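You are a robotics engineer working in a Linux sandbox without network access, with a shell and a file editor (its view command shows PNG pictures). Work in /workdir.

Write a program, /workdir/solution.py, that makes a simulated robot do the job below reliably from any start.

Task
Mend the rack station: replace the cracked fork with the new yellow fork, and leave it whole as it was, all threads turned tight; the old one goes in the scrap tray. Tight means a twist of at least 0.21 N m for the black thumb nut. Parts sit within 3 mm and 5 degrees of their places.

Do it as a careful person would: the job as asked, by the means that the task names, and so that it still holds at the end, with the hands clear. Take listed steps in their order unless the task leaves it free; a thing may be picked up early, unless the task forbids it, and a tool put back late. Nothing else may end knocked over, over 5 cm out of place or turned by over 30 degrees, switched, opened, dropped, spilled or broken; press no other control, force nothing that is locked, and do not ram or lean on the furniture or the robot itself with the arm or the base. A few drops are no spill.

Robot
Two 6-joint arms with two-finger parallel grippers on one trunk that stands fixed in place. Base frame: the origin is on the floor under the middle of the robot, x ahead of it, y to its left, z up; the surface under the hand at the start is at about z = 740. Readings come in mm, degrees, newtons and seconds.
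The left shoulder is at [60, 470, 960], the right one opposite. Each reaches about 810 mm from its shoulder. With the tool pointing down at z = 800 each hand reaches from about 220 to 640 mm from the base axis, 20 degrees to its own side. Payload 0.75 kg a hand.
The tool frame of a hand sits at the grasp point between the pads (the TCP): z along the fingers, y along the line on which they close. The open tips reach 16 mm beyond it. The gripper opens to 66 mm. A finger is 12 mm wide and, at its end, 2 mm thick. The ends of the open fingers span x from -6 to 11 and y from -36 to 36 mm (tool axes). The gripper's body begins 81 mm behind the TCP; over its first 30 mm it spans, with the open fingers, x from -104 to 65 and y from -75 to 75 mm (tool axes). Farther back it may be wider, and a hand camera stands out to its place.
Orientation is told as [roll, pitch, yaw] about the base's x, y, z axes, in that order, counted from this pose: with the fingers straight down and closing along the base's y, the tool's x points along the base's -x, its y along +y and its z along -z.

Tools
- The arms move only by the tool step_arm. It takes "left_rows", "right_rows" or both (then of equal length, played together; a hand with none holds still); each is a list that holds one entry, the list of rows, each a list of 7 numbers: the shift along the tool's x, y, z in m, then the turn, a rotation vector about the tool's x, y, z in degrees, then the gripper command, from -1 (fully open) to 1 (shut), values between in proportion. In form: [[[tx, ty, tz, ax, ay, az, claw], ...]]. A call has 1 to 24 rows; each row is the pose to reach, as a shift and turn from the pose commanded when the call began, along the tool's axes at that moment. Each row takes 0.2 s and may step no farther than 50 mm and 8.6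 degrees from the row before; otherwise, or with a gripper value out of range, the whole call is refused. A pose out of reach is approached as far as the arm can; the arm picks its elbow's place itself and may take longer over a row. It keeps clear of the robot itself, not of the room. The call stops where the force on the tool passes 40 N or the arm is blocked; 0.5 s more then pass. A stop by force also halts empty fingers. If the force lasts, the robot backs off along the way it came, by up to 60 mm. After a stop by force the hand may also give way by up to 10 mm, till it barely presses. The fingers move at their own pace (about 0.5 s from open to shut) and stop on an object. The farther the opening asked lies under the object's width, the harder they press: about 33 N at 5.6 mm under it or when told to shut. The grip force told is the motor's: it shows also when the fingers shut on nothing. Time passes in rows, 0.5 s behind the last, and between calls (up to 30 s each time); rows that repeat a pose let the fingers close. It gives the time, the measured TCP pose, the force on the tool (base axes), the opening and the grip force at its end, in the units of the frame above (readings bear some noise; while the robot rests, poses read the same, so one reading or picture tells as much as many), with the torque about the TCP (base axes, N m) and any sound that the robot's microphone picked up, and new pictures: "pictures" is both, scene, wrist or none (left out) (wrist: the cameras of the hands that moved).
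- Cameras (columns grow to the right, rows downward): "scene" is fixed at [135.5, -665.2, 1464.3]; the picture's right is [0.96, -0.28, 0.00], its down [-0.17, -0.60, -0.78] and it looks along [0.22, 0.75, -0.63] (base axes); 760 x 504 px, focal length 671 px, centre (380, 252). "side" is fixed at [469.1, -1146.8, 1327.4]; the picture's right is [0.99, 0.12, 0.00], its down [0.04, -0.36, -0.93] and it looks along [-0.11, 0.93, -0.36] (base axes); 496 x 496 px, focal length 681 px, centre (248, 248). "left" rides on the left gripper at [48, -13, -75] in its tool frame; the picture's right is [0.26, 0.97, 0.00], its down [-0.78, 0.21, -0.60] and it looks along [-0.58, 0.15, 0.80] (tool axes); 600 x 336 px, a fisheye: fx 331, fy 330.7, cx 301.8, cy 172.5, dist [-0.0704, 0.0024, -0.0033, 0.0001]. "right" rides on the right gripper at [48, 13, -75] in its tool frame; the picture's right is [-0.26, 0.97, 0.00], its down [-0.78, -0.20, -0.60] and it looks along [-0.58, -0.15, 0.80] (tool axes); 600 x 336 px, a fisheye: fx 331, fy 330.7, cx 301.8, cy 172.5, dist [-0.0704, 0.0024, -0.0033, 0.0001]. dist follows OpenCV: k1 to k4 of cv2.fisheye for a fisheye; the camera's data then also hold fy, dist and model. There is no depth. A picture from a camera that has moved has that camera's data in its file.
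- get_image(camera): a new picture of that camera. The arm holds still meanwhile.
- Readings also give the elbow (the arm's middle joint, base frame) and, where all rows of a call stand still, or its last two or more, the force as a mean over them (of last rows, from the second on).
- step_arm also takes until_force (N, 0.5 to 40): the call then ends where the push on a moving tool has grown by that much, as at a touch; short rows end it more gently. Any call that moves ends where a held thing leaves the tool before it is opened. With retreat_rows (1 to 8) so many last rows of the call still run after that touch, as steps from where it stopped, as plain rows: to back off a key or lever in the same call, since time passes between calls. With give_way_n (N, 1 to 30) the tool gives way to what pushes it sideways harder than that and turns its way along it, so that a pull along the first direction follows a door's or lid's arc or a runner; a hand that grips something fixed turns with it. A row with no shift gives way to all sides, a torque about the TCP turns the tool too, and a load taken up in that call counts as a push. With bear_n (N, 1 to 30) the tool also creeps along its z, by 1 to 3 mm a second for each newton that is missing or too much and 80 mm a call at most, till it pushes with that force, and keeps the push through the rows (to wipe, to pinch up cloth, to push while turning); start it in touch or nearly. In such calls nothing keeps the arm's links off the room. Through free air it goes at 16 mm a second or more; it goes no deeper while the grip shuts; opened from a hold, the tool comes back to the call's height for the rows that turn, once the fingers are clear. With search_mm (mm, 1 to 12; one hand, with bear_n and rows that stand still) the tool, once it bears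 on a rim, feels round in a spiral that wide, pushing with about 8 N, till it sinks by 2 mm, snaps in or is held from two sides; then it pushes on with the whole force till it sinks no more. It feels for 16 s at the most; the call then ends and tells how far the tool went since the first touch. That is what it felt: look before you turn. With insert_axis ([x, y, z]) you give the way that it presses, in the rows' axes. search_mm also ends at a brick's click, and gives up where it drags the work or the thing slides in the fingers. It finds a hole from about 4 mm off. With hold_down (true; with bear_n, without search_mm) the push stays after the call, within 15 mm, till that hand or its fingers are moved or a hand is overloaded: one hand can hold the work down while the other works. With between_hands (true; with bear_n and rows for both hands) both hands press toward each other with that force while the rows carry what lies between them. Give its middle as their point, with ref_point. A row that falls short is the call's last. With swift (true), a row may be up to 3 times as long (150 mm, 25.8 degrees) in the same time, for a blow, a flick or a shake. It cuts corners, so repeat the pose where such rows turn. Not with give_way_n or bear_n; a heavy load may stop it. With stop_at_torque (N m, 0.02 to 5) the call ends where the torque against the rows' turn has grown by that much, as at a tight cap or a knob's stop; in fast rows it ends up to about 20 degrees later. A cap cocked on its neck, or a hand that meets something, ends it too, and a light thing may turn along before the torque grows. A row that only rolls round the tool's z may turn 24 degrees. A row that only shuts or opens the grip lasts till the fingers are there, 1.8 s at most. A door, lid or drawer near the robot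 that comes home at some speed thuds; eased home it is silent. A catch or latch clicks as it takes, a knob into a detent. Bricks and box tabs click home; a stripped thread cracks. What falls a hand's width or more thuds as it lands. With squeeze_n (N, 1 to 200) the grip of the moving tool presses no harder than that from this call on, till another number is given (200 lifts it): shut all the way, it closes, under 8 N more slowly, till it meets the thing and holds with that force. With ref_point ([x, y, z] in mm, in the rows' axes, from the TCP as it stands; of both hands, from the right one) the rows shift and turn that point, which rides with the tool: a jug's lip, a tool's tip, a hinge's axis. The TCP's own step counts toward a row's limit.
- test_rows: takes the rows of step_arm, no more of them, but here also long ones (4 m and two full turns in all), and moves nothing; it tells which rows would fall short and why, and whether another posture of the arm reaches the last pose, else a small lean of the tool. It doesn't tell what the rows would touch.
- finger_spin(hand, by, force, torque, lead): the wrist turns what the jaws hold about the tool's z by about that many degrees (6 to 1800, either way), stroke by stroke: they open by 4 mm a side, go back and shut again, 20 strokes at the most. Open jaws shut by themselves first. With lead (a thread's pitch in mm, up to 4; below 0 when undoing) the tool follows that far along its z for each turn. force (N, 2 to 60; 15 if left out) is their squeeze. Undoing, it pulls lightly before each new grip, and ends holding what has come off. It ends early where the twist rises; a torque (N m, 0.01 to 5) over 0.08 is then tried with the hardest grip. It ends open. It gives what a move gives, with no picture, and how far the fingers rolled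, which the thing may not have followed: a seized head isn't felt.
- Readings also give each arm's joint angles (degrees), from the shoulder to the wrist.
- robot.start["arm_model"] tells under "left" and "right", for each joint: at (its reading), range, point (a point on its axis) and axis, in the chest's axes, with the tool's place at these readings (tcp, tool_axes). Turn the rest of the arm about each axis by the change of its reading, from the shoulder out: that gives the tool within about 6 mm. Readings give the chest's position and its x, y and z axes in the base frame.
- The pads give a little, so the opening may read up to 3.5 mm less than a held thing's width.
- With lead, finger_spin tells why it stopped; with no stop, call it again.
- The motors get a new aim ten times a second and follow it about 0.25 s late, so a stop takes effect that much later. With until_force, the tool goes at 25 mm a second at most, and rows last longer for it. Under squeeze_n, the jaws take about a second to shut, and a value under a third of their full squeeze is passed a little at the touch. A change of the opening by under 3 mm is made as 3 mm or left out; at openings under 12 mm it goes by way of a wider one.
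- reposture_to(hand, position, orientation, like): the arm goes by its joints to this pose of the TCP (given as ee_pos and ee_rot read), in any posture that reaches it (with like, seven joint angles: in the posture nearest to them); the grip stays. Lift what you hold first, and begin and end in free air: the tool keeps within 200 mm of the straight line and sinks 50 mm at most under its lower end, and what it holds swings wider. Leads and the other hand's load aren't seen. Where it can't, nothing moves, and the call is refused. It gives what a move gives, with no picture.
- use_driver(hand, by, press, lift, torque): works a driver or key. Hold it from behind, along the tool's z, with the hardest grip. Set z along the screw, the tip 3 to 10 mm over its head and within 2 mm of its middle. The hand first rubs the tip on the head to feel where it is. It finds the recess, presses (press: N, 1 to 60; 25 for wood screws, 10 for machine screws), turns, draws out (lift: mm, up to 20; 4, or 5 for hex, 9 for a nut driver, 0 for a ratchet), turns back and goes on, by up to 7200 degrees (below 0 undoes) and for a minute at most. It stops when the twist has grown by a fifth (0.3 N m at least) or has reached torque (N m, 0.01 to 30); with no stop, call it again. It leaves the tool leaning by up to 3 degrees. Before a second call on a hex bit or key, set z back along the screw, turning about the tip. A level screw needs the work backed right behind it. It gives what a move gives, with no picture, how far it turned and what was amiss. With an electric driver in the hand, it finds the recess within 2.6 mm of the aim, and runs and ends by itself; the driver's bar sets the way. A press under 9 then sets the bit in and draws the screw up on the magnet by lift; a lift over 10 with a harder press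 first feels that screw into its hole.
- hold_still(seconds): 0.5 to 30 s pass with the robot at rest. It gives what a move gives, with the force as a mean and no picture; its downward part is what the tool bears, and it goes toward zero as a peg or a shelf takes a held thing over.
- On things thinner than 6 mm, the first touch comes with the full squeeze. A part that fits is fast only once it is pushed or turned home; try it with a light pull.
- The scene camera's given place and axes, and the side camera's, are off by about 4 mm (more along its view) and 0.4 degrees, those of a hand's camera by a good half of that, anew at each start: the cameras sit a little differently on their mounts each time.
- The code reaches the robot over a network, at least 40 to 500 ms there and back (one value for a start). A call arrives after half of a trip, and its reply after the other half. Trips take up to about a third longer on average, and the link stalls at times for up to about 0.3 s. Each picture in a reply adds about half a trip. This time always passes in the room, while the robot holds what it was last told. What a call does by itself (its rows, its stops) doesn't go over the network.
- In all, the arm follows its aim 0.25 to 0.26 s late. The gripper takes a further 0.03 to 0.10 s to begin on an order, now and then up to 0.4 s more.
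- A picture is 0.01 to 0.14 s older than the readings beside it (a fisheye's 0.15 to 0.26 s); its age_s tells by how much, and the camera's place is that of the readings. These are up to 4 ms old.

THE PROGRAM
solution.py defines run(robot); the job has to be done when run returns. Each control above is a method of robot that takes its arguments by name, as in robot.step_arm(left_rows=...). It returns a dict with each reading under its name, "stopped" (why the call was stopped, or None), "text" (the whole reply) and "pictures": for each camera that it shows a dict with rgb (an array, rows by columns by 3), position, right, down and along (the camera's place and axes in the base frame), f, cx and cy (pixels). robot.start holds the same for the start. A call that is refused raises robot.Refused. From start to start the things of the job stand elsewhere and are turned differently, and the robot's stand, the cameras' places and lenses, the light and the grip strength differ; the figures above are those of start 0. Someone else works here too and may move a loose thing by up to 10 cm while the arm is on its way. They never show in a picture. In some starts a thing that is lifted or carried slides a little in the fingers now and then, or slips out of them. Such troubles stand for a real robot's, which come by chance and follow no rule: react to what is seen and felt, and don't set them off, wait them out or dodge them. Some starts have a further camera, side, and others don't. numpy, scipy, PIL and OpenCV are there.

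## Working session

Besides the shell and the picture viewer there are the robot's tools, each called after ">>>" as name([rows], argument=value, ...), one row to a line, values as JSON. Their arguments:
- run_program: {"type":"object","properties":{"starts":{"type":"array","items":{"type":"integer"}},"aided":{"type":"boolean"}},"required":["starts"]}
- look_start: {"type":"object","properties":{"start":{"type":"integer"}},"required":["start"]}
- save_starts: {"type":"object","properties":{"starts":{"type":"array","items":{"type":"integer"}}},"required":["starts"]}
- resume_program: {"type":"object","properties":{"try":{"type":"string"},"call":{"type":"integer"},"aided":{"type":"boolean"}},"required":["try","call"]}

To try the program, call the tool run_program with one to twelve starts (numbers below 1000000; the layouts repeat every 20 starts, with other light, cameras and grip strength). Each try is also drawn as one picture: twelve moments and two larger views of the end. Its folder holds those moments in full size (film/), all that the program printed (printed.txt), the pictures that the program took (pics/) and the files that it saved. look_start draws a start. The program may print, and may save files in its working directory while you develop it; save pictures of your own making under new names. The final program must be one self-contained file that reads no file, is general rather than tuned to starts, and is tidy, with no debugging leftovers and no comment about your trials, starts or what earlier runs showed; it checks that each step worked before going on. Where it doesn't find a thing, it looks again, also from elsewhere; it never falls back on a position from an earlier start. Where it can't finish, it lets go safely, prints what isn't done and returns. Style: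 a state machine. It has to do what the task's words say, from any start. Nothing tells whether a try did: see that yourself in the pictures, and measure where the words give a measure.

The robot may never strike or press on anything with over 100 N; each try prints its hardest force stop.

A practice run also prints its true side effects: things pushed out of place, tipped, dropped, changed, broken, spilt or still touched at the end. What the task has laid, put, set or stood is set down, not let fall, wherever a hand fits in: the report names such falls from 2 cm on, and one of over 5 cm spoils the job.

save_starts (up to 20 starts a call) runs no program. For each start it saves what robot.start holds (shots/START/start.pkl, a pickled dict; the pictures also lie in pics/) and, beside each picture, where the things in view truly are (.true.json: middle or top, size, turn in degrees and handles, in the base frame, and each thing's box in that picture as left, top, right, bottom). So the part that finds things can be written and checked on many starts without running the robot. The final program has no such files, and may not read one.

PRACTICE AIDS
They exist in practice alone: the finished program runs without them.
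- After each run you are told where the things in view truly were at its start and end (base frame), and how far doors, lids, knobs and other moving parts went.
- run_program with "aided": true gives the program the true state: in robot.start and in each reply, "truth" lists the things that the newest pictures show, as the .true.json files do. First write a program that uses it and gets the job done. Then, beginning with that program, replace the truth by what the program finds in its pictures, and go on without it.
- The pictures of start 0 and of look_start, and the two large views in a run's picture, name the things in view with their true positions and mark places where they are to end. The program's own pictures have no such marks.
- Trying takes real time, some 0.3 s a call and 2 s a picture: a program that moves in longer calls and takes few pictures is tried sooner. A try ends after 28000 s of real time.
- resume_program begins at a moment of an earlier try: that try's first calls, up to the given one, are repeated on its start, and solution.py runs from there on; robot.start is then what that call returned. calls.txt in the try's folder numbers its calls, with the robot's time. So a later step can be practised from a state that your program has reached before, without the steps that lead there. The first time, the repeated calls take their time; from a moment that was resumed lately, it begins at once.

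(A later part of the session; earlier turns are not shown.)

View /workdir/v/m.png

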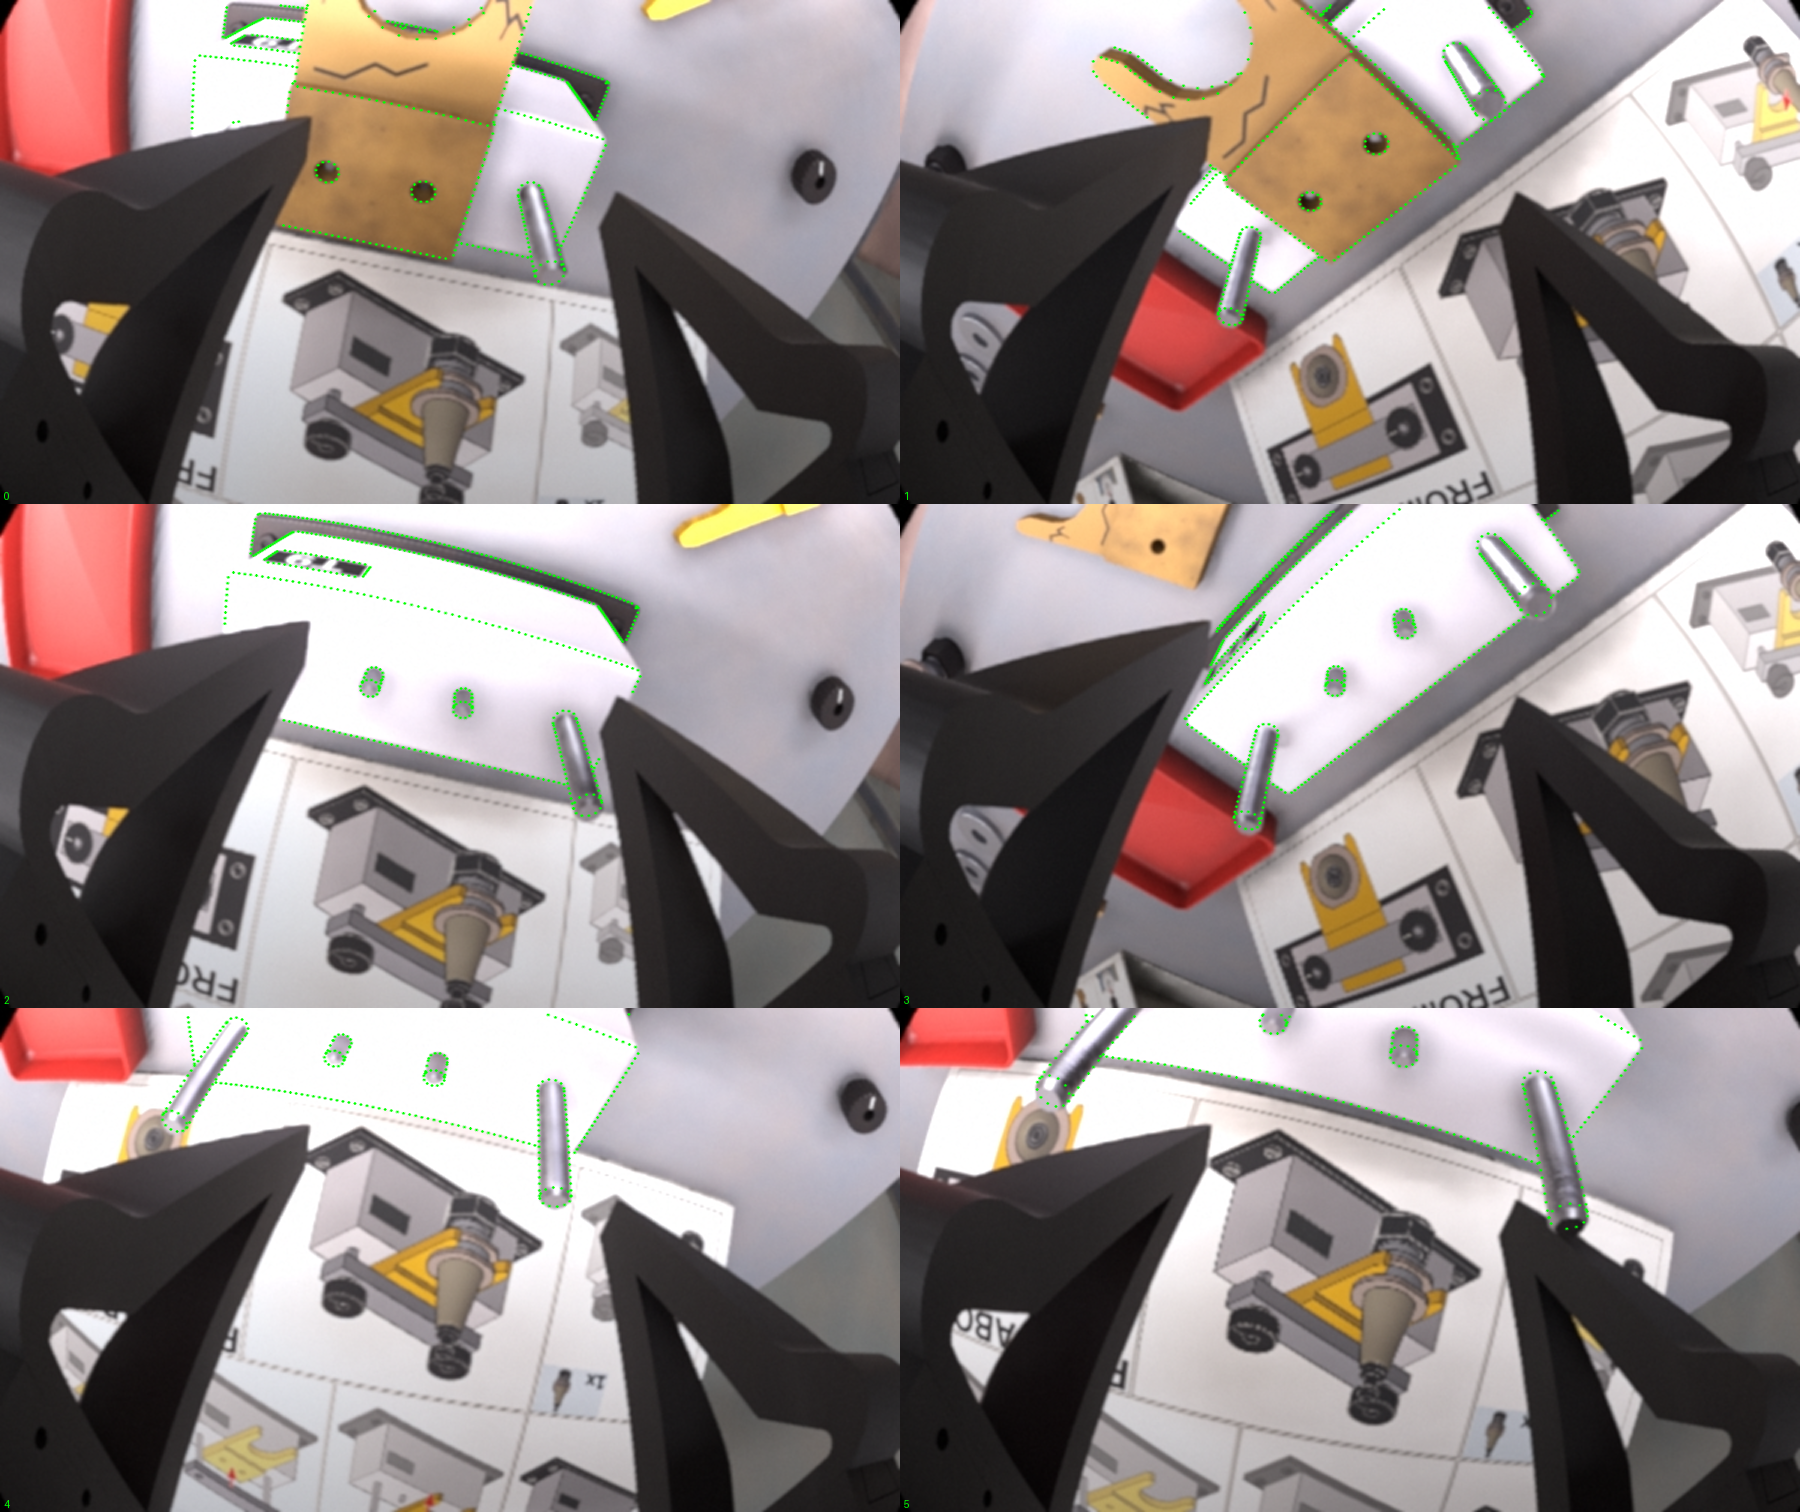

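```bash
cd /workdir; ls -la . dev; cat dev/mk.sh; wc -l dev/*.py
```

```text
.:
total 80
drwxr-xr-x  8 agent agent  4096 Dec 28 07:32 .
drwxr-xr-x 22 root  root   4096 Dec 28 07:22 ..
drwxr-xr-x  2 agent agent  4096 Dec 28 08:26 dev
drwxr-xr-x  2 agent agent  4096 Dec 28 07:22 pics
drwxr-xr-x 16 agent agent  4096 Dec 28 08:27 runs
drwxr-xr-x 22 agent agent  4096 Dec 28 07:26 shots
-rw-r--r--  1 agent agent 40630 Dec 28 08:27 solution.py
drwxr-xr-x  3 agent agent  4096 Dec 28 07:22 start0
-rw-r--r--  1 agent agent   611 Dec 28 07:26 tt.py
drwxr-xr-x  2 agent agent  4096 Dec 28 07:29 v

dev:
total 35272
drwxr-xr-x 2 agent agent     4096 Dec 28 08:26 .
drwxr-xr-x 8 agent agent     4096 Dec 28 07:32 ..
-rw-r--r-- 1 agent agent     3060 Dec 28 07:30 ba0.py
-rw-r--r-- 1 agent agent     1964 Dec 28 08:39 base.py
-rw-r--r-- 1 agent agent     2021 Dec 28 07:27 base0.py
-rw-r--r-- 1 agent agent 35975396 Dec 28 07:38 cal1.pkl
-rw-r--r-- 1 agent agent     2239 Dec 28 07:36 calfinger.py
-rw-r--r-- 1 agent agent     1458 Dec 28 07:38 calfork.py
-rw-r--r-- 1 agent agent     1527 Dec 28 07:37 calstation.py
-rw-r--r-- 1 agent agent     1002 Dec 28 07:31 kin0.py
-rw-r--r-- 1 agent agent      100 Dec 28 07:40 mk.sh
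-rw-r--r-- 1 agent agent     4159 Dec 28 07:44 model0.py
-rw-r--r-- 1 agent agent      775 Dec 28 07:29 mont.py
-rw-r--r-- 1 agent agent      179 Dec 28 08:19 o.sh
-rw-r--r-- 1 agent agent     1720 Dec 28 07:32 p1_geom.py
-rw-r--r-- 1 agent agent     5493 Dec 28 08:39 p2_shapes.py
-rw-r--r-- 1 agent agent     4175 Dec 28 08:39 p3_parts.py
-rw-r--r-- 1 agent agent    11195 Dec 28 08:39 p4_view.py
-rw-r--r-- 1 agent agent    10954 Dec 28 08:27 p5_arm.py
-rw-r--r-- 1 agent agent     4667 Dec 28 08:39 parmodel.py
-rw-r--r-- 1 agent agent      373 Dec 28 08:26 pics.py
-rw-r--r-- 1 agent agent      900 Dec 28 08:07 rec.py
-rw-r--r-- 1 agent agent      795 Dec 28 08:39 t.py
-rw-r--r-- 1 agent agent     1222 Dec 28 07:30 vis0.py
-rw-r--r-- 1 agent agent     2520 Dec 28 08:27 x1.py
-rw-r--r-- 1 agent agent      808 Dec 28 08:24 x2.py
-rw-r--r-- 1 agent agent     3894 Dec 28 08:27 xh.py
cd /workdir/dev; cat p1_geom.py p2_shapes.py p3_parts.py p4_view.py p5_arm.py "$@" > ../solution.py
   37 dev/ba0.py
   29 dev/base.py
   36 dev/base0.py
   36 dev/calfinger.py
   23 dev/calfork.py
   23 dev/calstation.py
   23 dev/kin0.py
   73 dev/model0.py
   14 dev/mont.py
   71 dev/p1_geom.py
  122 dev/p2_shapes.py
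  116 dev/p3_parts.py
  216 dev/p4_view.py
  244 dev/p5_arm.py
   75 dev/parmodel.py
    6 dev/pics.py
   24 dev/rec.py
   13 dev/t.py
   26 dev/vis0.py
   40 dev/x1.py
   15 dev/x2.py
   62 dev/xh.py
 1324 total
```

```bash
cd /workdir; cat dev/p1_geom.py dev/p2_shapes.py dev/p3_parts.py
```

```text
import cv2
import numpy as np
from scipy.spatial import ConvexHull
from scipy.spatial.transform import Rotation

# --------------------------------------------------------------------------
# Poses (4 x 4, millimetres and degrees)
# --------------------------------------------------------------------------

DOWN = np.diag([-1.0, 1.0, -1.0])
UP = np.array([0.0, 0.0, 1.0])


def unit(v):
    return v / (np.linalg.norm(v, axis=-1, keepdims=True) + 1e-12)


def turn(vector):
    return Rotation.from_rotvec(np.array(vector, float), degrees=True).as_matrix()


def turn_of(matrix):
    return Rotation.from_matrix(matrix[:3, :3]).as_rotvec(degrees=True)


def pose(place=(0, 0, 0), matrix=None):
    result = np.eye(4)
    result[:3, 3] = place
    if matrix is not None:
        result[:3, :3] = matrix
    return result


def upright(x, y, z, yaw=0.0):
    return pose((x, y, z), turn((0, 0, yaw)))


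def inv(a):
    return pose(-a[:3, :3].T @ a[:3, 3], a[:3, :3].T)


def carry(a, points):
    return np.asarray(points, float) @ a[:3, :3].T + a[:3, 3]


def nudge(a, step):
    """The pose shifted by step[:3] and turned about its own origin by step[3:]."""
    return pose(a[:3, 3] + step[:3], turn(step[3:]) @ a[:3, :3])


def between(a, b):
    """The step that nudges pose a into pose b."""
    return np.r_[b[:3, 3] - a[:3, 3], turn_of(b[:3, :3] @ a[:3, :3].T)]


def yaw_of(a):
    return float(np.degrees(np.arctan2(a[1, 0] - a[0, 1], a[0, 0] + a[1, 1])))


def tilt_of(a):
    return float(np.degrees(np.arccos(np.clip(abs(a[2, 2]), 0, 1))))


def wrap(angle, period=360.0):
    return (angle + period / 2) % period - period / 2


def spread(*sigmas):
    return np.diag(np.square(np.array(sigmas, float)))


# --------------------------------------------------------------------------
# Shapes: convex solids that hide things, and the edges that show in pictures
# --------------------------------------------------------------------------

# Rough looks of the materials: brightness, yellowness, redness, and how far the brightness may be off.
BLACK = (55, 0, 0, 15)
WHITE = (215, -5, 0, 15)
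STEEL = (140, -3, 0, 60)
DARK_STEEL = (100, 0, 0, 30)
OCHRE = (120, 90, 40, 30)
YELLOW = (200, 160, 25, 30)
BEIGE = (170, 20, 20, 20)
OLIVE = (115, 20, 10, 20)
RED = (105, 60, 140, 20)
GROUND = (170, 0, 0, 35)


def ring(radius, z, centre=(0, 0), count=16):
    angle = np.arange(count) * 2 * np.pi / count
    return np.c_[centre[0] + radius * np.cos(angle), centre[1] + radius * np.sin(angle), np.full(count, z)]


class Shape:
    """A rigid thing: its solids, its fixed edges and its round sides."""

    def __init__(self, step=2.0):
        self.step = step
        self.solids = []
        self.sides = []
        self.points = np.zeros((0, 3))
        self.tangents = np.zeros((0, 3))

    def solid(self, corners, look):
        planes = np.unique(np.round(ConvexHull(corners).equations, 4), axis=0)
        corners = np.asarray(corners, float)
        middle = (corners.min(0) + corners.max(0)) / 2
        self.solids.append((planes, np.array(look, float), middle, np.linalg.norm(corners - middle, axis=1).max()))

    def edge(self, a, b, margin=1.0):
        a, b = np.array(a, float), np.array(b, float)
        length = np.linalg.norm(b - a)
        count = max(1, int((length - 2 * margin) / self.step + 0.5))
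        share = 0.5 + (np.arange(count) - (count - 1) / 2) * self.step / length
        self.add(a + share[:, None] * (b - a), np.tile(unit(b - a), (count, 1)))

    def add(self, points, tangents):
        self.points = np.r_[self.points, points]
        self.tangents = np.r_[self.tangents, tangents]

    def circle(self, radius, z, centre=(0, 0), keep=None):
        points = ring(radius, z, centre, max(12, int(2 * np.pi * radius / self.step)))
        if keep is not None:
            points = points[keep(points)]
        self.add(points, unit(np.cross(UP, points - (centre[0], centre[1], z))))

    def outline(self, corners, z, closed=True):
        for a, b in zip(corners, corners[1:] + corners[:1] if closed else corners[1:]):
            self.edge((*a, z), (*b, z))

    def prism(self, corners, z0, z1, look, edges=True):
        self.solid([(*c, z) for c in corners for z in (z0, z1)], look)
        if edges:
            self.outline(corners, z0)
            self.outline(corners, z1)
            for c in corners:
                self.edge((*c, z0), (*c, z1))

    def box(self, x0, x1, y0, y1, z0, z1, look, edges=True):
        self.prism([(x0, y0), (x1, y0), (x1, y1), (x0, y1)], z0, z1, look, edges)

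    def round(self, r0, r1, z0, z1, look, centre=(0, 0), rims=(0, 1)):
        self.solid(np.r_[ring(r0, z0, centre, 20), ring(r1, z1, centre, 20)], look)
        for k in rims:
            self.circle((r0, r1)[k], (z0, z1)[k], centre)
        self.sides.append((np.array(centre, float), r0, r1, z0, z1))

    def spot(self, radius, z, centre, look):
        """The mouth of a hole in a level face."""
        self.solid(np.r_[ring(radius, z + 0.02, centre), ring(radius, z + 0.04, centre)], look)
        self.circle(radius, z + 0.04, centre)

    def edges_from(self, eye):
        """All edge points and their directions, with the outlines of round sides as seen from eye."""
        points, tangents = [self.points], [self.tangents]
        for centre, r0, r1, z0, z1 in self.sides:
            slope = (r1 - r0) / (z1 - z0)
            offset = eye[:2] - centre
            cosine = (r0 + slope * (eye[2] - z0)) / (np.linalg.norm(offset) + 1e-9)
            if abs(cosine) >= 0.98:
                continue
            count = max(1, int((z1 - z0) / self.step))
            share = (np.arange(count)[:, None] + 0.5) / count
            for sign in (-1, 1):
                angle = np.arctan2(offset[1], offset[0]) + sign * np.arccos(cosine)
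                out = np.array([np.cos(angle), np.sin(angle)])
                a, b = np.r_[centre + r0 * out, z0], np.r_[centre + r1 * out, z1]
                points.append(a + share * (b - a))
                tangents.append(np.tile(unit(b - a), (count, 1)))
        return np.concatenate(points), np.concatenate(tangents)

    def hit(self, eye, rays, shrink=0.0):
        """For rays from eye: the distance to the nearest solid, and the look of the face that is met."""
        depth = np.full(len(rays), np.inf)
        looks = np.zeros((len(rays), 4))
        rise = np.zeros(len(rays))
        for planes, look, middle, radius in self.solids:
            along = rays @ (middle - eye)
            near = np.flatnonzero(np.sum((middle - eye) ** 2) - along ** 2 < radius ** 2)
            if not len(near):
                continue
            slope = rays[near] @ planes[:, :3].T
            slope[np.abs(slope) < 1e-9] = 1e-9
            reach = -(planes[:, :3] @ eye + planes[:, 3] + shrink) / slope
            entries = np.where(slope < 0, reach, -np.inf)
            enter = entries.max(1)
            met = (enter < np.where(slope > 0, reach, np.inf).min(1)) & (enter > 0) & (enter < depth[near])
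            depth[near[met]] = enter[met]
            looks[near[met]] = look
            rise[near[met]] = planes[entries[met].argmax(1), 2]
        return depth, looks * (0.75 + 0.25 * rise[:, None])


def finger_shapes(side):
    """A finger's blade and knuckle; the blade's tip lies at y = 0."""
    def at(x, y, z):
        return np.array([x, side * y, z])

    front = [at(8.7, 0, 14.9), at(8.7, 1.7, 14.9), at(14.9, 15.4, -16), at(21.3, 26.5, -46)]
    back = [at(-1.2, 0, 14.9), at(-12.2, 3.0, -16), at(-23.0, 6.0, -46)]
    blade = Shape(1.5)
    blade.solid(front + back + [at(-1.2, 1.7, 14.9), at(25.7, 8, -67), at(25.7, 33, -67), at(-30.6, 8, -67),
                                at(-30.6, 33, -67)], BLACK)
    for a, b in [(back[0], front[0]), *zip(front, front[1:]), *zip(back, back[1:])]:
        blade.edge(a, b, 0.3)
    knuckle = Shape(1.0)
    knuckle.round(12.0, 12.0, 3.0, 25.5, BLACK, rims=())
    return blade, knuckle


FINGERS = {side: finger_shapes(side) for side in (-1, 1)}


def fingers(gap):
    """The fingers in the tool's frame."""
    group = []
    for side, (blade, knuckle) in FINGERS.items():
        group.append((blade, pose((0, side * gap / 2, 0))))
        group.append((knuckle, pose((16.3, side * gap / 2, -52.8), turn((-90 * side, 0, 0)))))
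    return group


# The station's frame: origin on the table under the block's middle, the fork reaching out along -x.
BLOCK_TOP = 70.0
BAR_SEAT = 84.0
NUT_SEAT = 96.0
STUD_TOP = 110.0
PIN_TOP = 80.0
STUD_Y = 48.0
PIN_Y = 14.0
SLOT_X = -60.0
HOLDER_SEAT = 28.0


def base_shape():
    shape = Shape()
    shape.box(-29.8, 29.8, -84.8, 84.8, 0, 6.2, BLACK)
    shape.box(-24.6, 24.6, -65.6, 65.6, 6.2, BLOCK_TOP, WHITE)
    label = [(-24.7, -60.3, 38.7), (-24.7, -25.8, 38.7), (-24.7, -25.8, 55.3), (-24.7, -60.3, 55.3)]
    shape.solid(label + [(x + 0.02, y, z) for x, y, z in label], BLACK)
    for a, b in zip(label, label[1:] + label[:1]):
        shape.edge(a, b)
    for side in (-1, 1):
        shape.round(3.9, 3.9, BLOCK_TOP, STUD_TOP, STEEL, (0, side * STUD_Y))
        shape.round(3.0, 3.0, BLOCK_TOP, PIN_TOP, STEEL, (0, side * PIN_Y))
    return shape


def fork_shape(look):
    """Origin on the underside, between the two holes."""
    shape = Shape()
    shape.box(-23.8, 22, -28, 28, 0, 14, look)
    for side in (-1, 1):
        arc = [(SLOT_X + 18.5 * np.cos(a), side * 18.5 * np.sin(a)) for a in np.radians(np.linspace(0, 90, 7))]
        prong = [(-73, side * 18.5), (-82, side * 21.6), (-82, side * 26), (-76.2, side * 28)]
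        for z in (0, 10):
            shape.outline(arc + prong + [(-23.8, side * 28)], z, closed=False)
        shape.prism([arc[-1], *prong, (SLOT_X, side * 28)], 0, 10, look, edges=False)
        for a, b in zip(arc[::2], arc[2::2]):
            shape.prism([a, b, (b[0], side * 28), (-23.8, side * 28), (-23.8, a[1])], 0, 10, look, edges=False)
        shape.spot(3.2, 14, (0, side * PIN_Y), DARK_STEEL)
    return shape


def bar_shape():
    """Origin under the middle; the bar lies along y."""
    shape = Shape()
    shape.box(-12, 12, -62, 62, 0, 12, STEEL)
    return shape


def nut_shape():
    """Origin under the hub."""
    shape = Shape(1.5)
    shape.round(8.05, 8.05, 0, 7.1, BLACK, rims=(0,))
    shape.round(14.7, 14.7, 7.1, 19, BLACK)
    return shape


def holder_shape():
    """Origin under the nose; the flanges' flats face along x."""
    shape = Shape()
    for z0, z1 in ((35, 38.5), (52, 55.8)):
        rim = ring(23.3, 0, count=24)
        rim[:, 0] = np.clip(rim[:, 0], -20.9, 20.9)
        shape.solid(np.r_[rim + (0, 0, z0), rim + (0, 0, z1)], BEIGE)
        for z in (z0, z1):
            shape.circle(23.3, z, keep=lambda points: np.abs(points[:, 0]) < 20.5)
            for x in (-20.9, 20.9):
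                shape.edge((x, -10, z), (x, 10, z))
    shape.round(15.4, 15.4, 0, 5.4, BLACK, rims=(0,))
    shape.round(18.2, 18.2, 5.4, 22, BLACK)
    shape.round(14, 14, 22, 35, DARK_STEEL, rims=())
    shape.round(18, 18, 38.5, 52, DARK_STEEL, rims=())
    shape.round(15.8, 8.4, 55.8, 104.8, OLIVE)
    shape.round(8.05, 8.05, 104.8, 108.4, BLACK)
    shape.round(3.5, 3.5, 108.4, 119.5, BLACK, rims=())
    shape.round(6, 6, 119.5, 123.5, BLACK)
    return shape


BASE = base_shape()
OLD_FORK = fork_shape(OCHRE)
NEW_FORK = fork_shape(YELLOW)
BAR = bar_shape()
NUT = nut_shape()
HOLDER = holder_shape()
```

```bash
cd /workdir; cat dev/p4_view.py
```

```text
# --------------------------------------------------------------------------
# Pictures, and the fitting of shapes to the edges in them
# --------------------------------------------------------------------------

class View:
    """One picture with its lens. Poses of things are told in the camera's frame."""

    def __init__(self, picture):
        self.rgb = np.asarray(picture["rgb"], np.float32)
        self.focus = np.array([picture["f"], picture.get("fy", picture["f"])], float)
        self.centre = np.array([picture["cx"], picture["cy"]], float)
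        self.dist = np.array(picture["dist"], float) if picture.get("model") == "fisheye" else None
        u, _, v = np.linalg.svd(np.array([picture["right"], picture["down"], picture["along"]], float).T)
        self.told = pose(picture["position"], u @ v)
        self.height, self.width = self.rgb.shape[:2]
        red, green, blue = np.moveaxis(self.rgb, 2, 0)
        self.planes = np.dstack([0.35 * red + 0.5 * green + 0.15 * blue, (red + green) / 2 - blue, red - green])
        self.slopes = {}
        self.blockers = []

    def bend(self, angle):
        square = angle * angle
        k = self.dist
        return 1 + square * (k[0] + square * (k[1] + square * (k[2] + square * k[3])))

    def project(self, points):
        flat = points[..., :2]
        if self.dist is None:
            return self.centre + self.focus * flat / np.maximum(points[..., 2:], 1e-6)
        radius = np.linalg.norm(flat, axis=-1, keepdims=True) + 1e-9
        angle = np.minimum(np.arctan2(radius, points[..., 2:]), 1.5)
        return self.centre + self.focus * flat * (angle * self.bend(angle) / radius)

    def rays(self, pixels):
        flat = (np.asarray(pixels, float) - self.centre) / self.focus
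        if self.dist is None:
            return unit(np.concatenate([flat, np.ones_like(flat[..., :1])], -1))
        radius = np.linalg.norm(flat, axis=-1, keepdims=True) + 1e-9
        angle = radius
        for _ in range(8):
            angle = radius / self.bend(np.minimum(angle, 1.4))
        return np.concatenate([flat * np.sin(angle) / radius, np.cos(angle)], -1)

    def inside(self, pixels, margin=3):
        u, v = pixels[..., 0], pixels[..., 1]
        within = (u > margin) & (u < self.width - 1 - margin) & (v > margin) & (v < self.height - 1 - margin)
        if self.dist is not None:
            within &= np.hypot(u - self.centre[0], v - self.centre[1]) < 0.53 * self.width
        return within

    def slope(self, blur):
        """Colour gradients, across and down, against the local brightness."""
        if blur not in self.slopes:
            smooth = cv2.GaussianBlur(self.planes, (0, 0), blur)
            scale = (blur + 1) * 15 / (cv2.GaussianBlur(self.planes[..., 0], (0, 0), 6)[..., None] + 30)
            self.slopes[blur] = [cv2.Sobel(smooth, cv2.CV_32F, 1 - k, k) * scale for k in (0, 1)]
        return self.slopes[blur]


def sample(image, pixels):
    return cv2.remap(image, pixels.astype(np.float32), None, cv2.INTER_LINEAR, borderMode=cv2.BORDER_REPLICATE)


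def trace(things, rays, shrink=0.0):
    """The nearest of the things, each a shape and its pose, along rays from the camera."""
    depth = np.full(len(rays), np.inf)
    looks = np.tile(np.array(GROUND, float), (len(rays), 1))
    for shape, at in things:
        reach, look = shape.hit(inv(at)[:3, 3], rays @ at[:3, :3], shrink)
        nearer = reach < depth
        depth[nearer], looks[nearer] = reach[nearer], look[nearer]
    return depth, looks


class Edges:
    """The edges of a group of things that show in a view, and the contrast to expect across each."""

    def __init__(self, view, group, at, others=(), clear=4.0, margin=3):
        self.view = view
        things = [(shape, at @ place) for shape, place in group]
        points, tangents = [], []
        for shape, place in things:
            own_points, own_tangents = shape.edges_from(inv(place)[:3, 3])
            points.append(carry(place, own_points))
            tangents.append(own_tangents @ place[:3, :3].T)
        points, tangents = np.concatenate(points), np.concatenate(tangents)
        pixels = view.project(points)
        along = view.project(points + 0.1 * tangents) - pixels
        distance = np.linalg.norm(points, axis=1)
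        keep = view.inside(pixels, margin) & (points[:, 2] > 10)
        keep &= np.linalg.norm(along, axis=1) > 0.025 * view.focus[0] / distance
        things += list(others)
        index = np.flatnonzero(keep)
        index = index[trace(things, unit(points[index]), 0.3)[0] > distance[index] - 0.5]
        points, pixels, distance = points[index], pixels[index], distance[index]
        normals = unit(along[index])[:, ::-1] * (1, -1)
        sides = [trace(things, view.rays(pixels + 1.3 * k * normals))[1] for k in (-1, 1)]
        contrast = (sides[1] - sides[0])[:, :3]
        size, unsure = np.linalg.norm(contrast, axis=1), np.hypot(sides[0][:, 3], sides[1][:, 3])
        keep = size > 22
        for offset in ((clear, 0), (-clear, 0), (0, clear), (0, -clear)):
            keep &= trace(view.blockers, view.rays(pixels + offset))[0] > distance
        self.points = carry(inv(at), points[keep])
        self.normals = normals[keep]
        self.colours = unit(contrast[keep])
        self.signed = (size > unsure)[keep]
        self.weights = np.minimum(np.maximum(size, 0.7 * unsure)[keep] / 80, 1.0)

    def thin(self, count):
        index = np.unique(np.linspace(0, len(self.points) - 1, count).astype(int))
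        self.points, self.normals = self.points[index], self.normals[index]
        self.colours, self.signed, self.weights = self.colours[index], self.signed[index], self.weights[index]

    def response(self, pixels, blur):
        """How strongly the expected edges show at pixels, an array of edges by places."""
        across, down = (np.einsum("npc,nc->np", sample(s, pixels), self.colours) for s in self.view.slope(blur))
        strength = across * self.normals[:, :1] + down * self.normals[:, 1:]
        askew = across * self.normals[:, 1:] - down * self.normals[:, :1]
        return np.where(self.signed[:, None], strength, np.abs(strength)) - 0.5 * np.abs(askew)

    def match(self, at, reach, blur):
        """The way to the likeliest edge along each normal, in pixels, and the trust in it."""
        pixels = self.view.project(carry(at, self.points))
        steps = np.arange(-reach - 0.5, reach + 0.75, 0.5)
        profile = self.response(pixels[:, None] + steps[None, :, None] * self.normals[:, None], blur)
        left, middle, right = profile[:, :-2], profile[:, 1:-1], profile[:, 2:]
        quality = np.where((middle >= left) & (middle > right) & (middle > 8), middle / (np.abs(middle) + 40), 0)
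        best = (quality * np.exp(-0.5 * (steps[1:-1] / (0.7 * reach)) ** 2)).argmax(1)
        pick = np.arange(len(best)), best
        shift = 0.25 * (left[pick] - right[pick]) / np.minimum(left[pick] - 2 * middle[pick] + right[pick], -1e-6)
        return steps[1:-1][best] + np.clip(shift, -0.5, 0.5), quality[pick]

    def score(self, at):
        """The share of the expected edges that are found in place."""
        if len(self.points) < 8:
            return 0.0
        way, quality = self.match(at, 2.5, 0.8)
        return float(np.sum(self.weights * np.minimum(quality * 2, 1) * np.exp(-0.5 * (way / 1.2) ** 2))
                     / self.weights.sum())


def image_motion(view, at, points):
    """How the points' pixels move with a nudge of their pose: points by 2 by 6."""
    placed = carry(at, points)
    pixels = view.project(placed)
    shift = np.stack([(view.project(placed + 0.05 * axis) - pixels) / 0.05 for axis in np.eye(3)], -1)
    return np.concatenate([shift, np.radians(1) * np.cross((placed - at[:3, 3])[:, None], shift)], -1)


class Fit:
    """Where a group lies in the camera's frame, how sure that is, and how well its edges show."""

    def __init__(self, at, doubt, score=0.0, count=0):
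        self.at, self.doubt, self.score, self.count = at, doubt, score, count


def refine(view, group, at, guess, doubt, others=(), reaches=(6, 4, 3, 2.5, 2.5)):
    """Draws the group from the pose at on to the nearest edges; guess and doubt are what was known before."""
    known = np.linalg.inv(doubt)
    edges, stiffness = None, known
    for k, reach in enumerate(reaches):
        if k % 2 == 0:
            edges = Edges(view, group, at, others)
        if len(edges.points) < 8:
            return Fit(guess, doubt)
        way, quality = edges.match(at, reach, max(0.8, reach / 4))
        motion = np.einsum("nij,ni->nj", image_motion(view, at, edges.points), edges.normals)
        pull, step = known @ between(at, guess), np.zeros(6)
        for width in (0.7, 0.45, 0.35):
            weight = 0.6 * edges.weights * quality / (1 + ((way - motion @ step) / (width * reach)) ** 2) ** 2
            stiffness = known + motion.T @ (motion * weight[:, None])
            step = np.linalg.solve(stiffness, pull + motion.T @ (weight * way))
        at = nudge(at, step)
    return Fit(at, np.linalg.inv(stiffness), edges.score(at), len(edges.points))


def locate(view, group, guess, doubt, others=(), tries=3):
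    """Finds the group in the view within the doubt about its guessed pose."""
    edges = Edges(view, group, guess, others)
    if len(edges.points) < 8:
        return Fit(guess, doubt)
    random = np.random.default_rng(0)
    edges.thin(160)
    pixels = view.project(carry(guess, edges.points))
    root = np.linalg.cholesky(doubt)
    motion = image_motion(view, guess, edges.points) @ root
    _, sizes, axes = np.linalg.svd(motion.reshape(-1, 6) / np.sqrt(len(pixels)), full_matrices=False)
    if sizes[0] < 1.5:
        return refine(view, group, guess, guess, doubt, others)
    motion = motion @ axes.T
    count = int(np.clip(20 * np.prod(np.maximum(sizes / 1.5, 1)), 300, 5000))
    pool = random.normal(0, 1.2, (count, 6)) * np.minimum(sizes / 3, 1)
    for blur, kept in ((3.0, 40), (2.0, 25), (1.2, 0)):
        found = edges.response(pixels[:, None] + np.einsum("nij,pj->npi", motion, pool), blur)
        merit = edges.weights @ (found / (np.abs(found) + 30)) / edges.weights.sum() - 0.004 * np.sum(pool ** 2, 1)
        pool = pool[np.argsort(-merit)]
        if kept:
            children = np.repeat(distinct(pool, sizes, blur, kept), 40, 0)
            children[np.arange(len(children)) % 40 > 0] += (
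                random.normal(0, 1, (len(children) // 40 * 39, 6)) * np.minimum(0.7 * blur / sizes, 0.6))
            pool = children
    starts = [nudge(guess, root @ axes.T @ z) for z in distinct(pool, sizes, 4.0, tries)]
    fits = [refine(view, group, start, guess, doubt, others) for start in starts]
    known = np.linalg.inv(doubt)
    return max(fits, key=lambda f: f.score - 0.004 * between(f.at, guess) @ known @ between(f.at, guess))


def distinct(pool, sizes, apart, count):
    """The first members of the pool that lie some pixels apart."""
    chosen = pool[:1]
    for member in pool[1:400]:
        if len(chosen) < count and np.linalg.norm((chosen - member) * sizes, axis=1).min() > apart:
            chosen = np.r_[chosen, member[None]]
    return chosen
```

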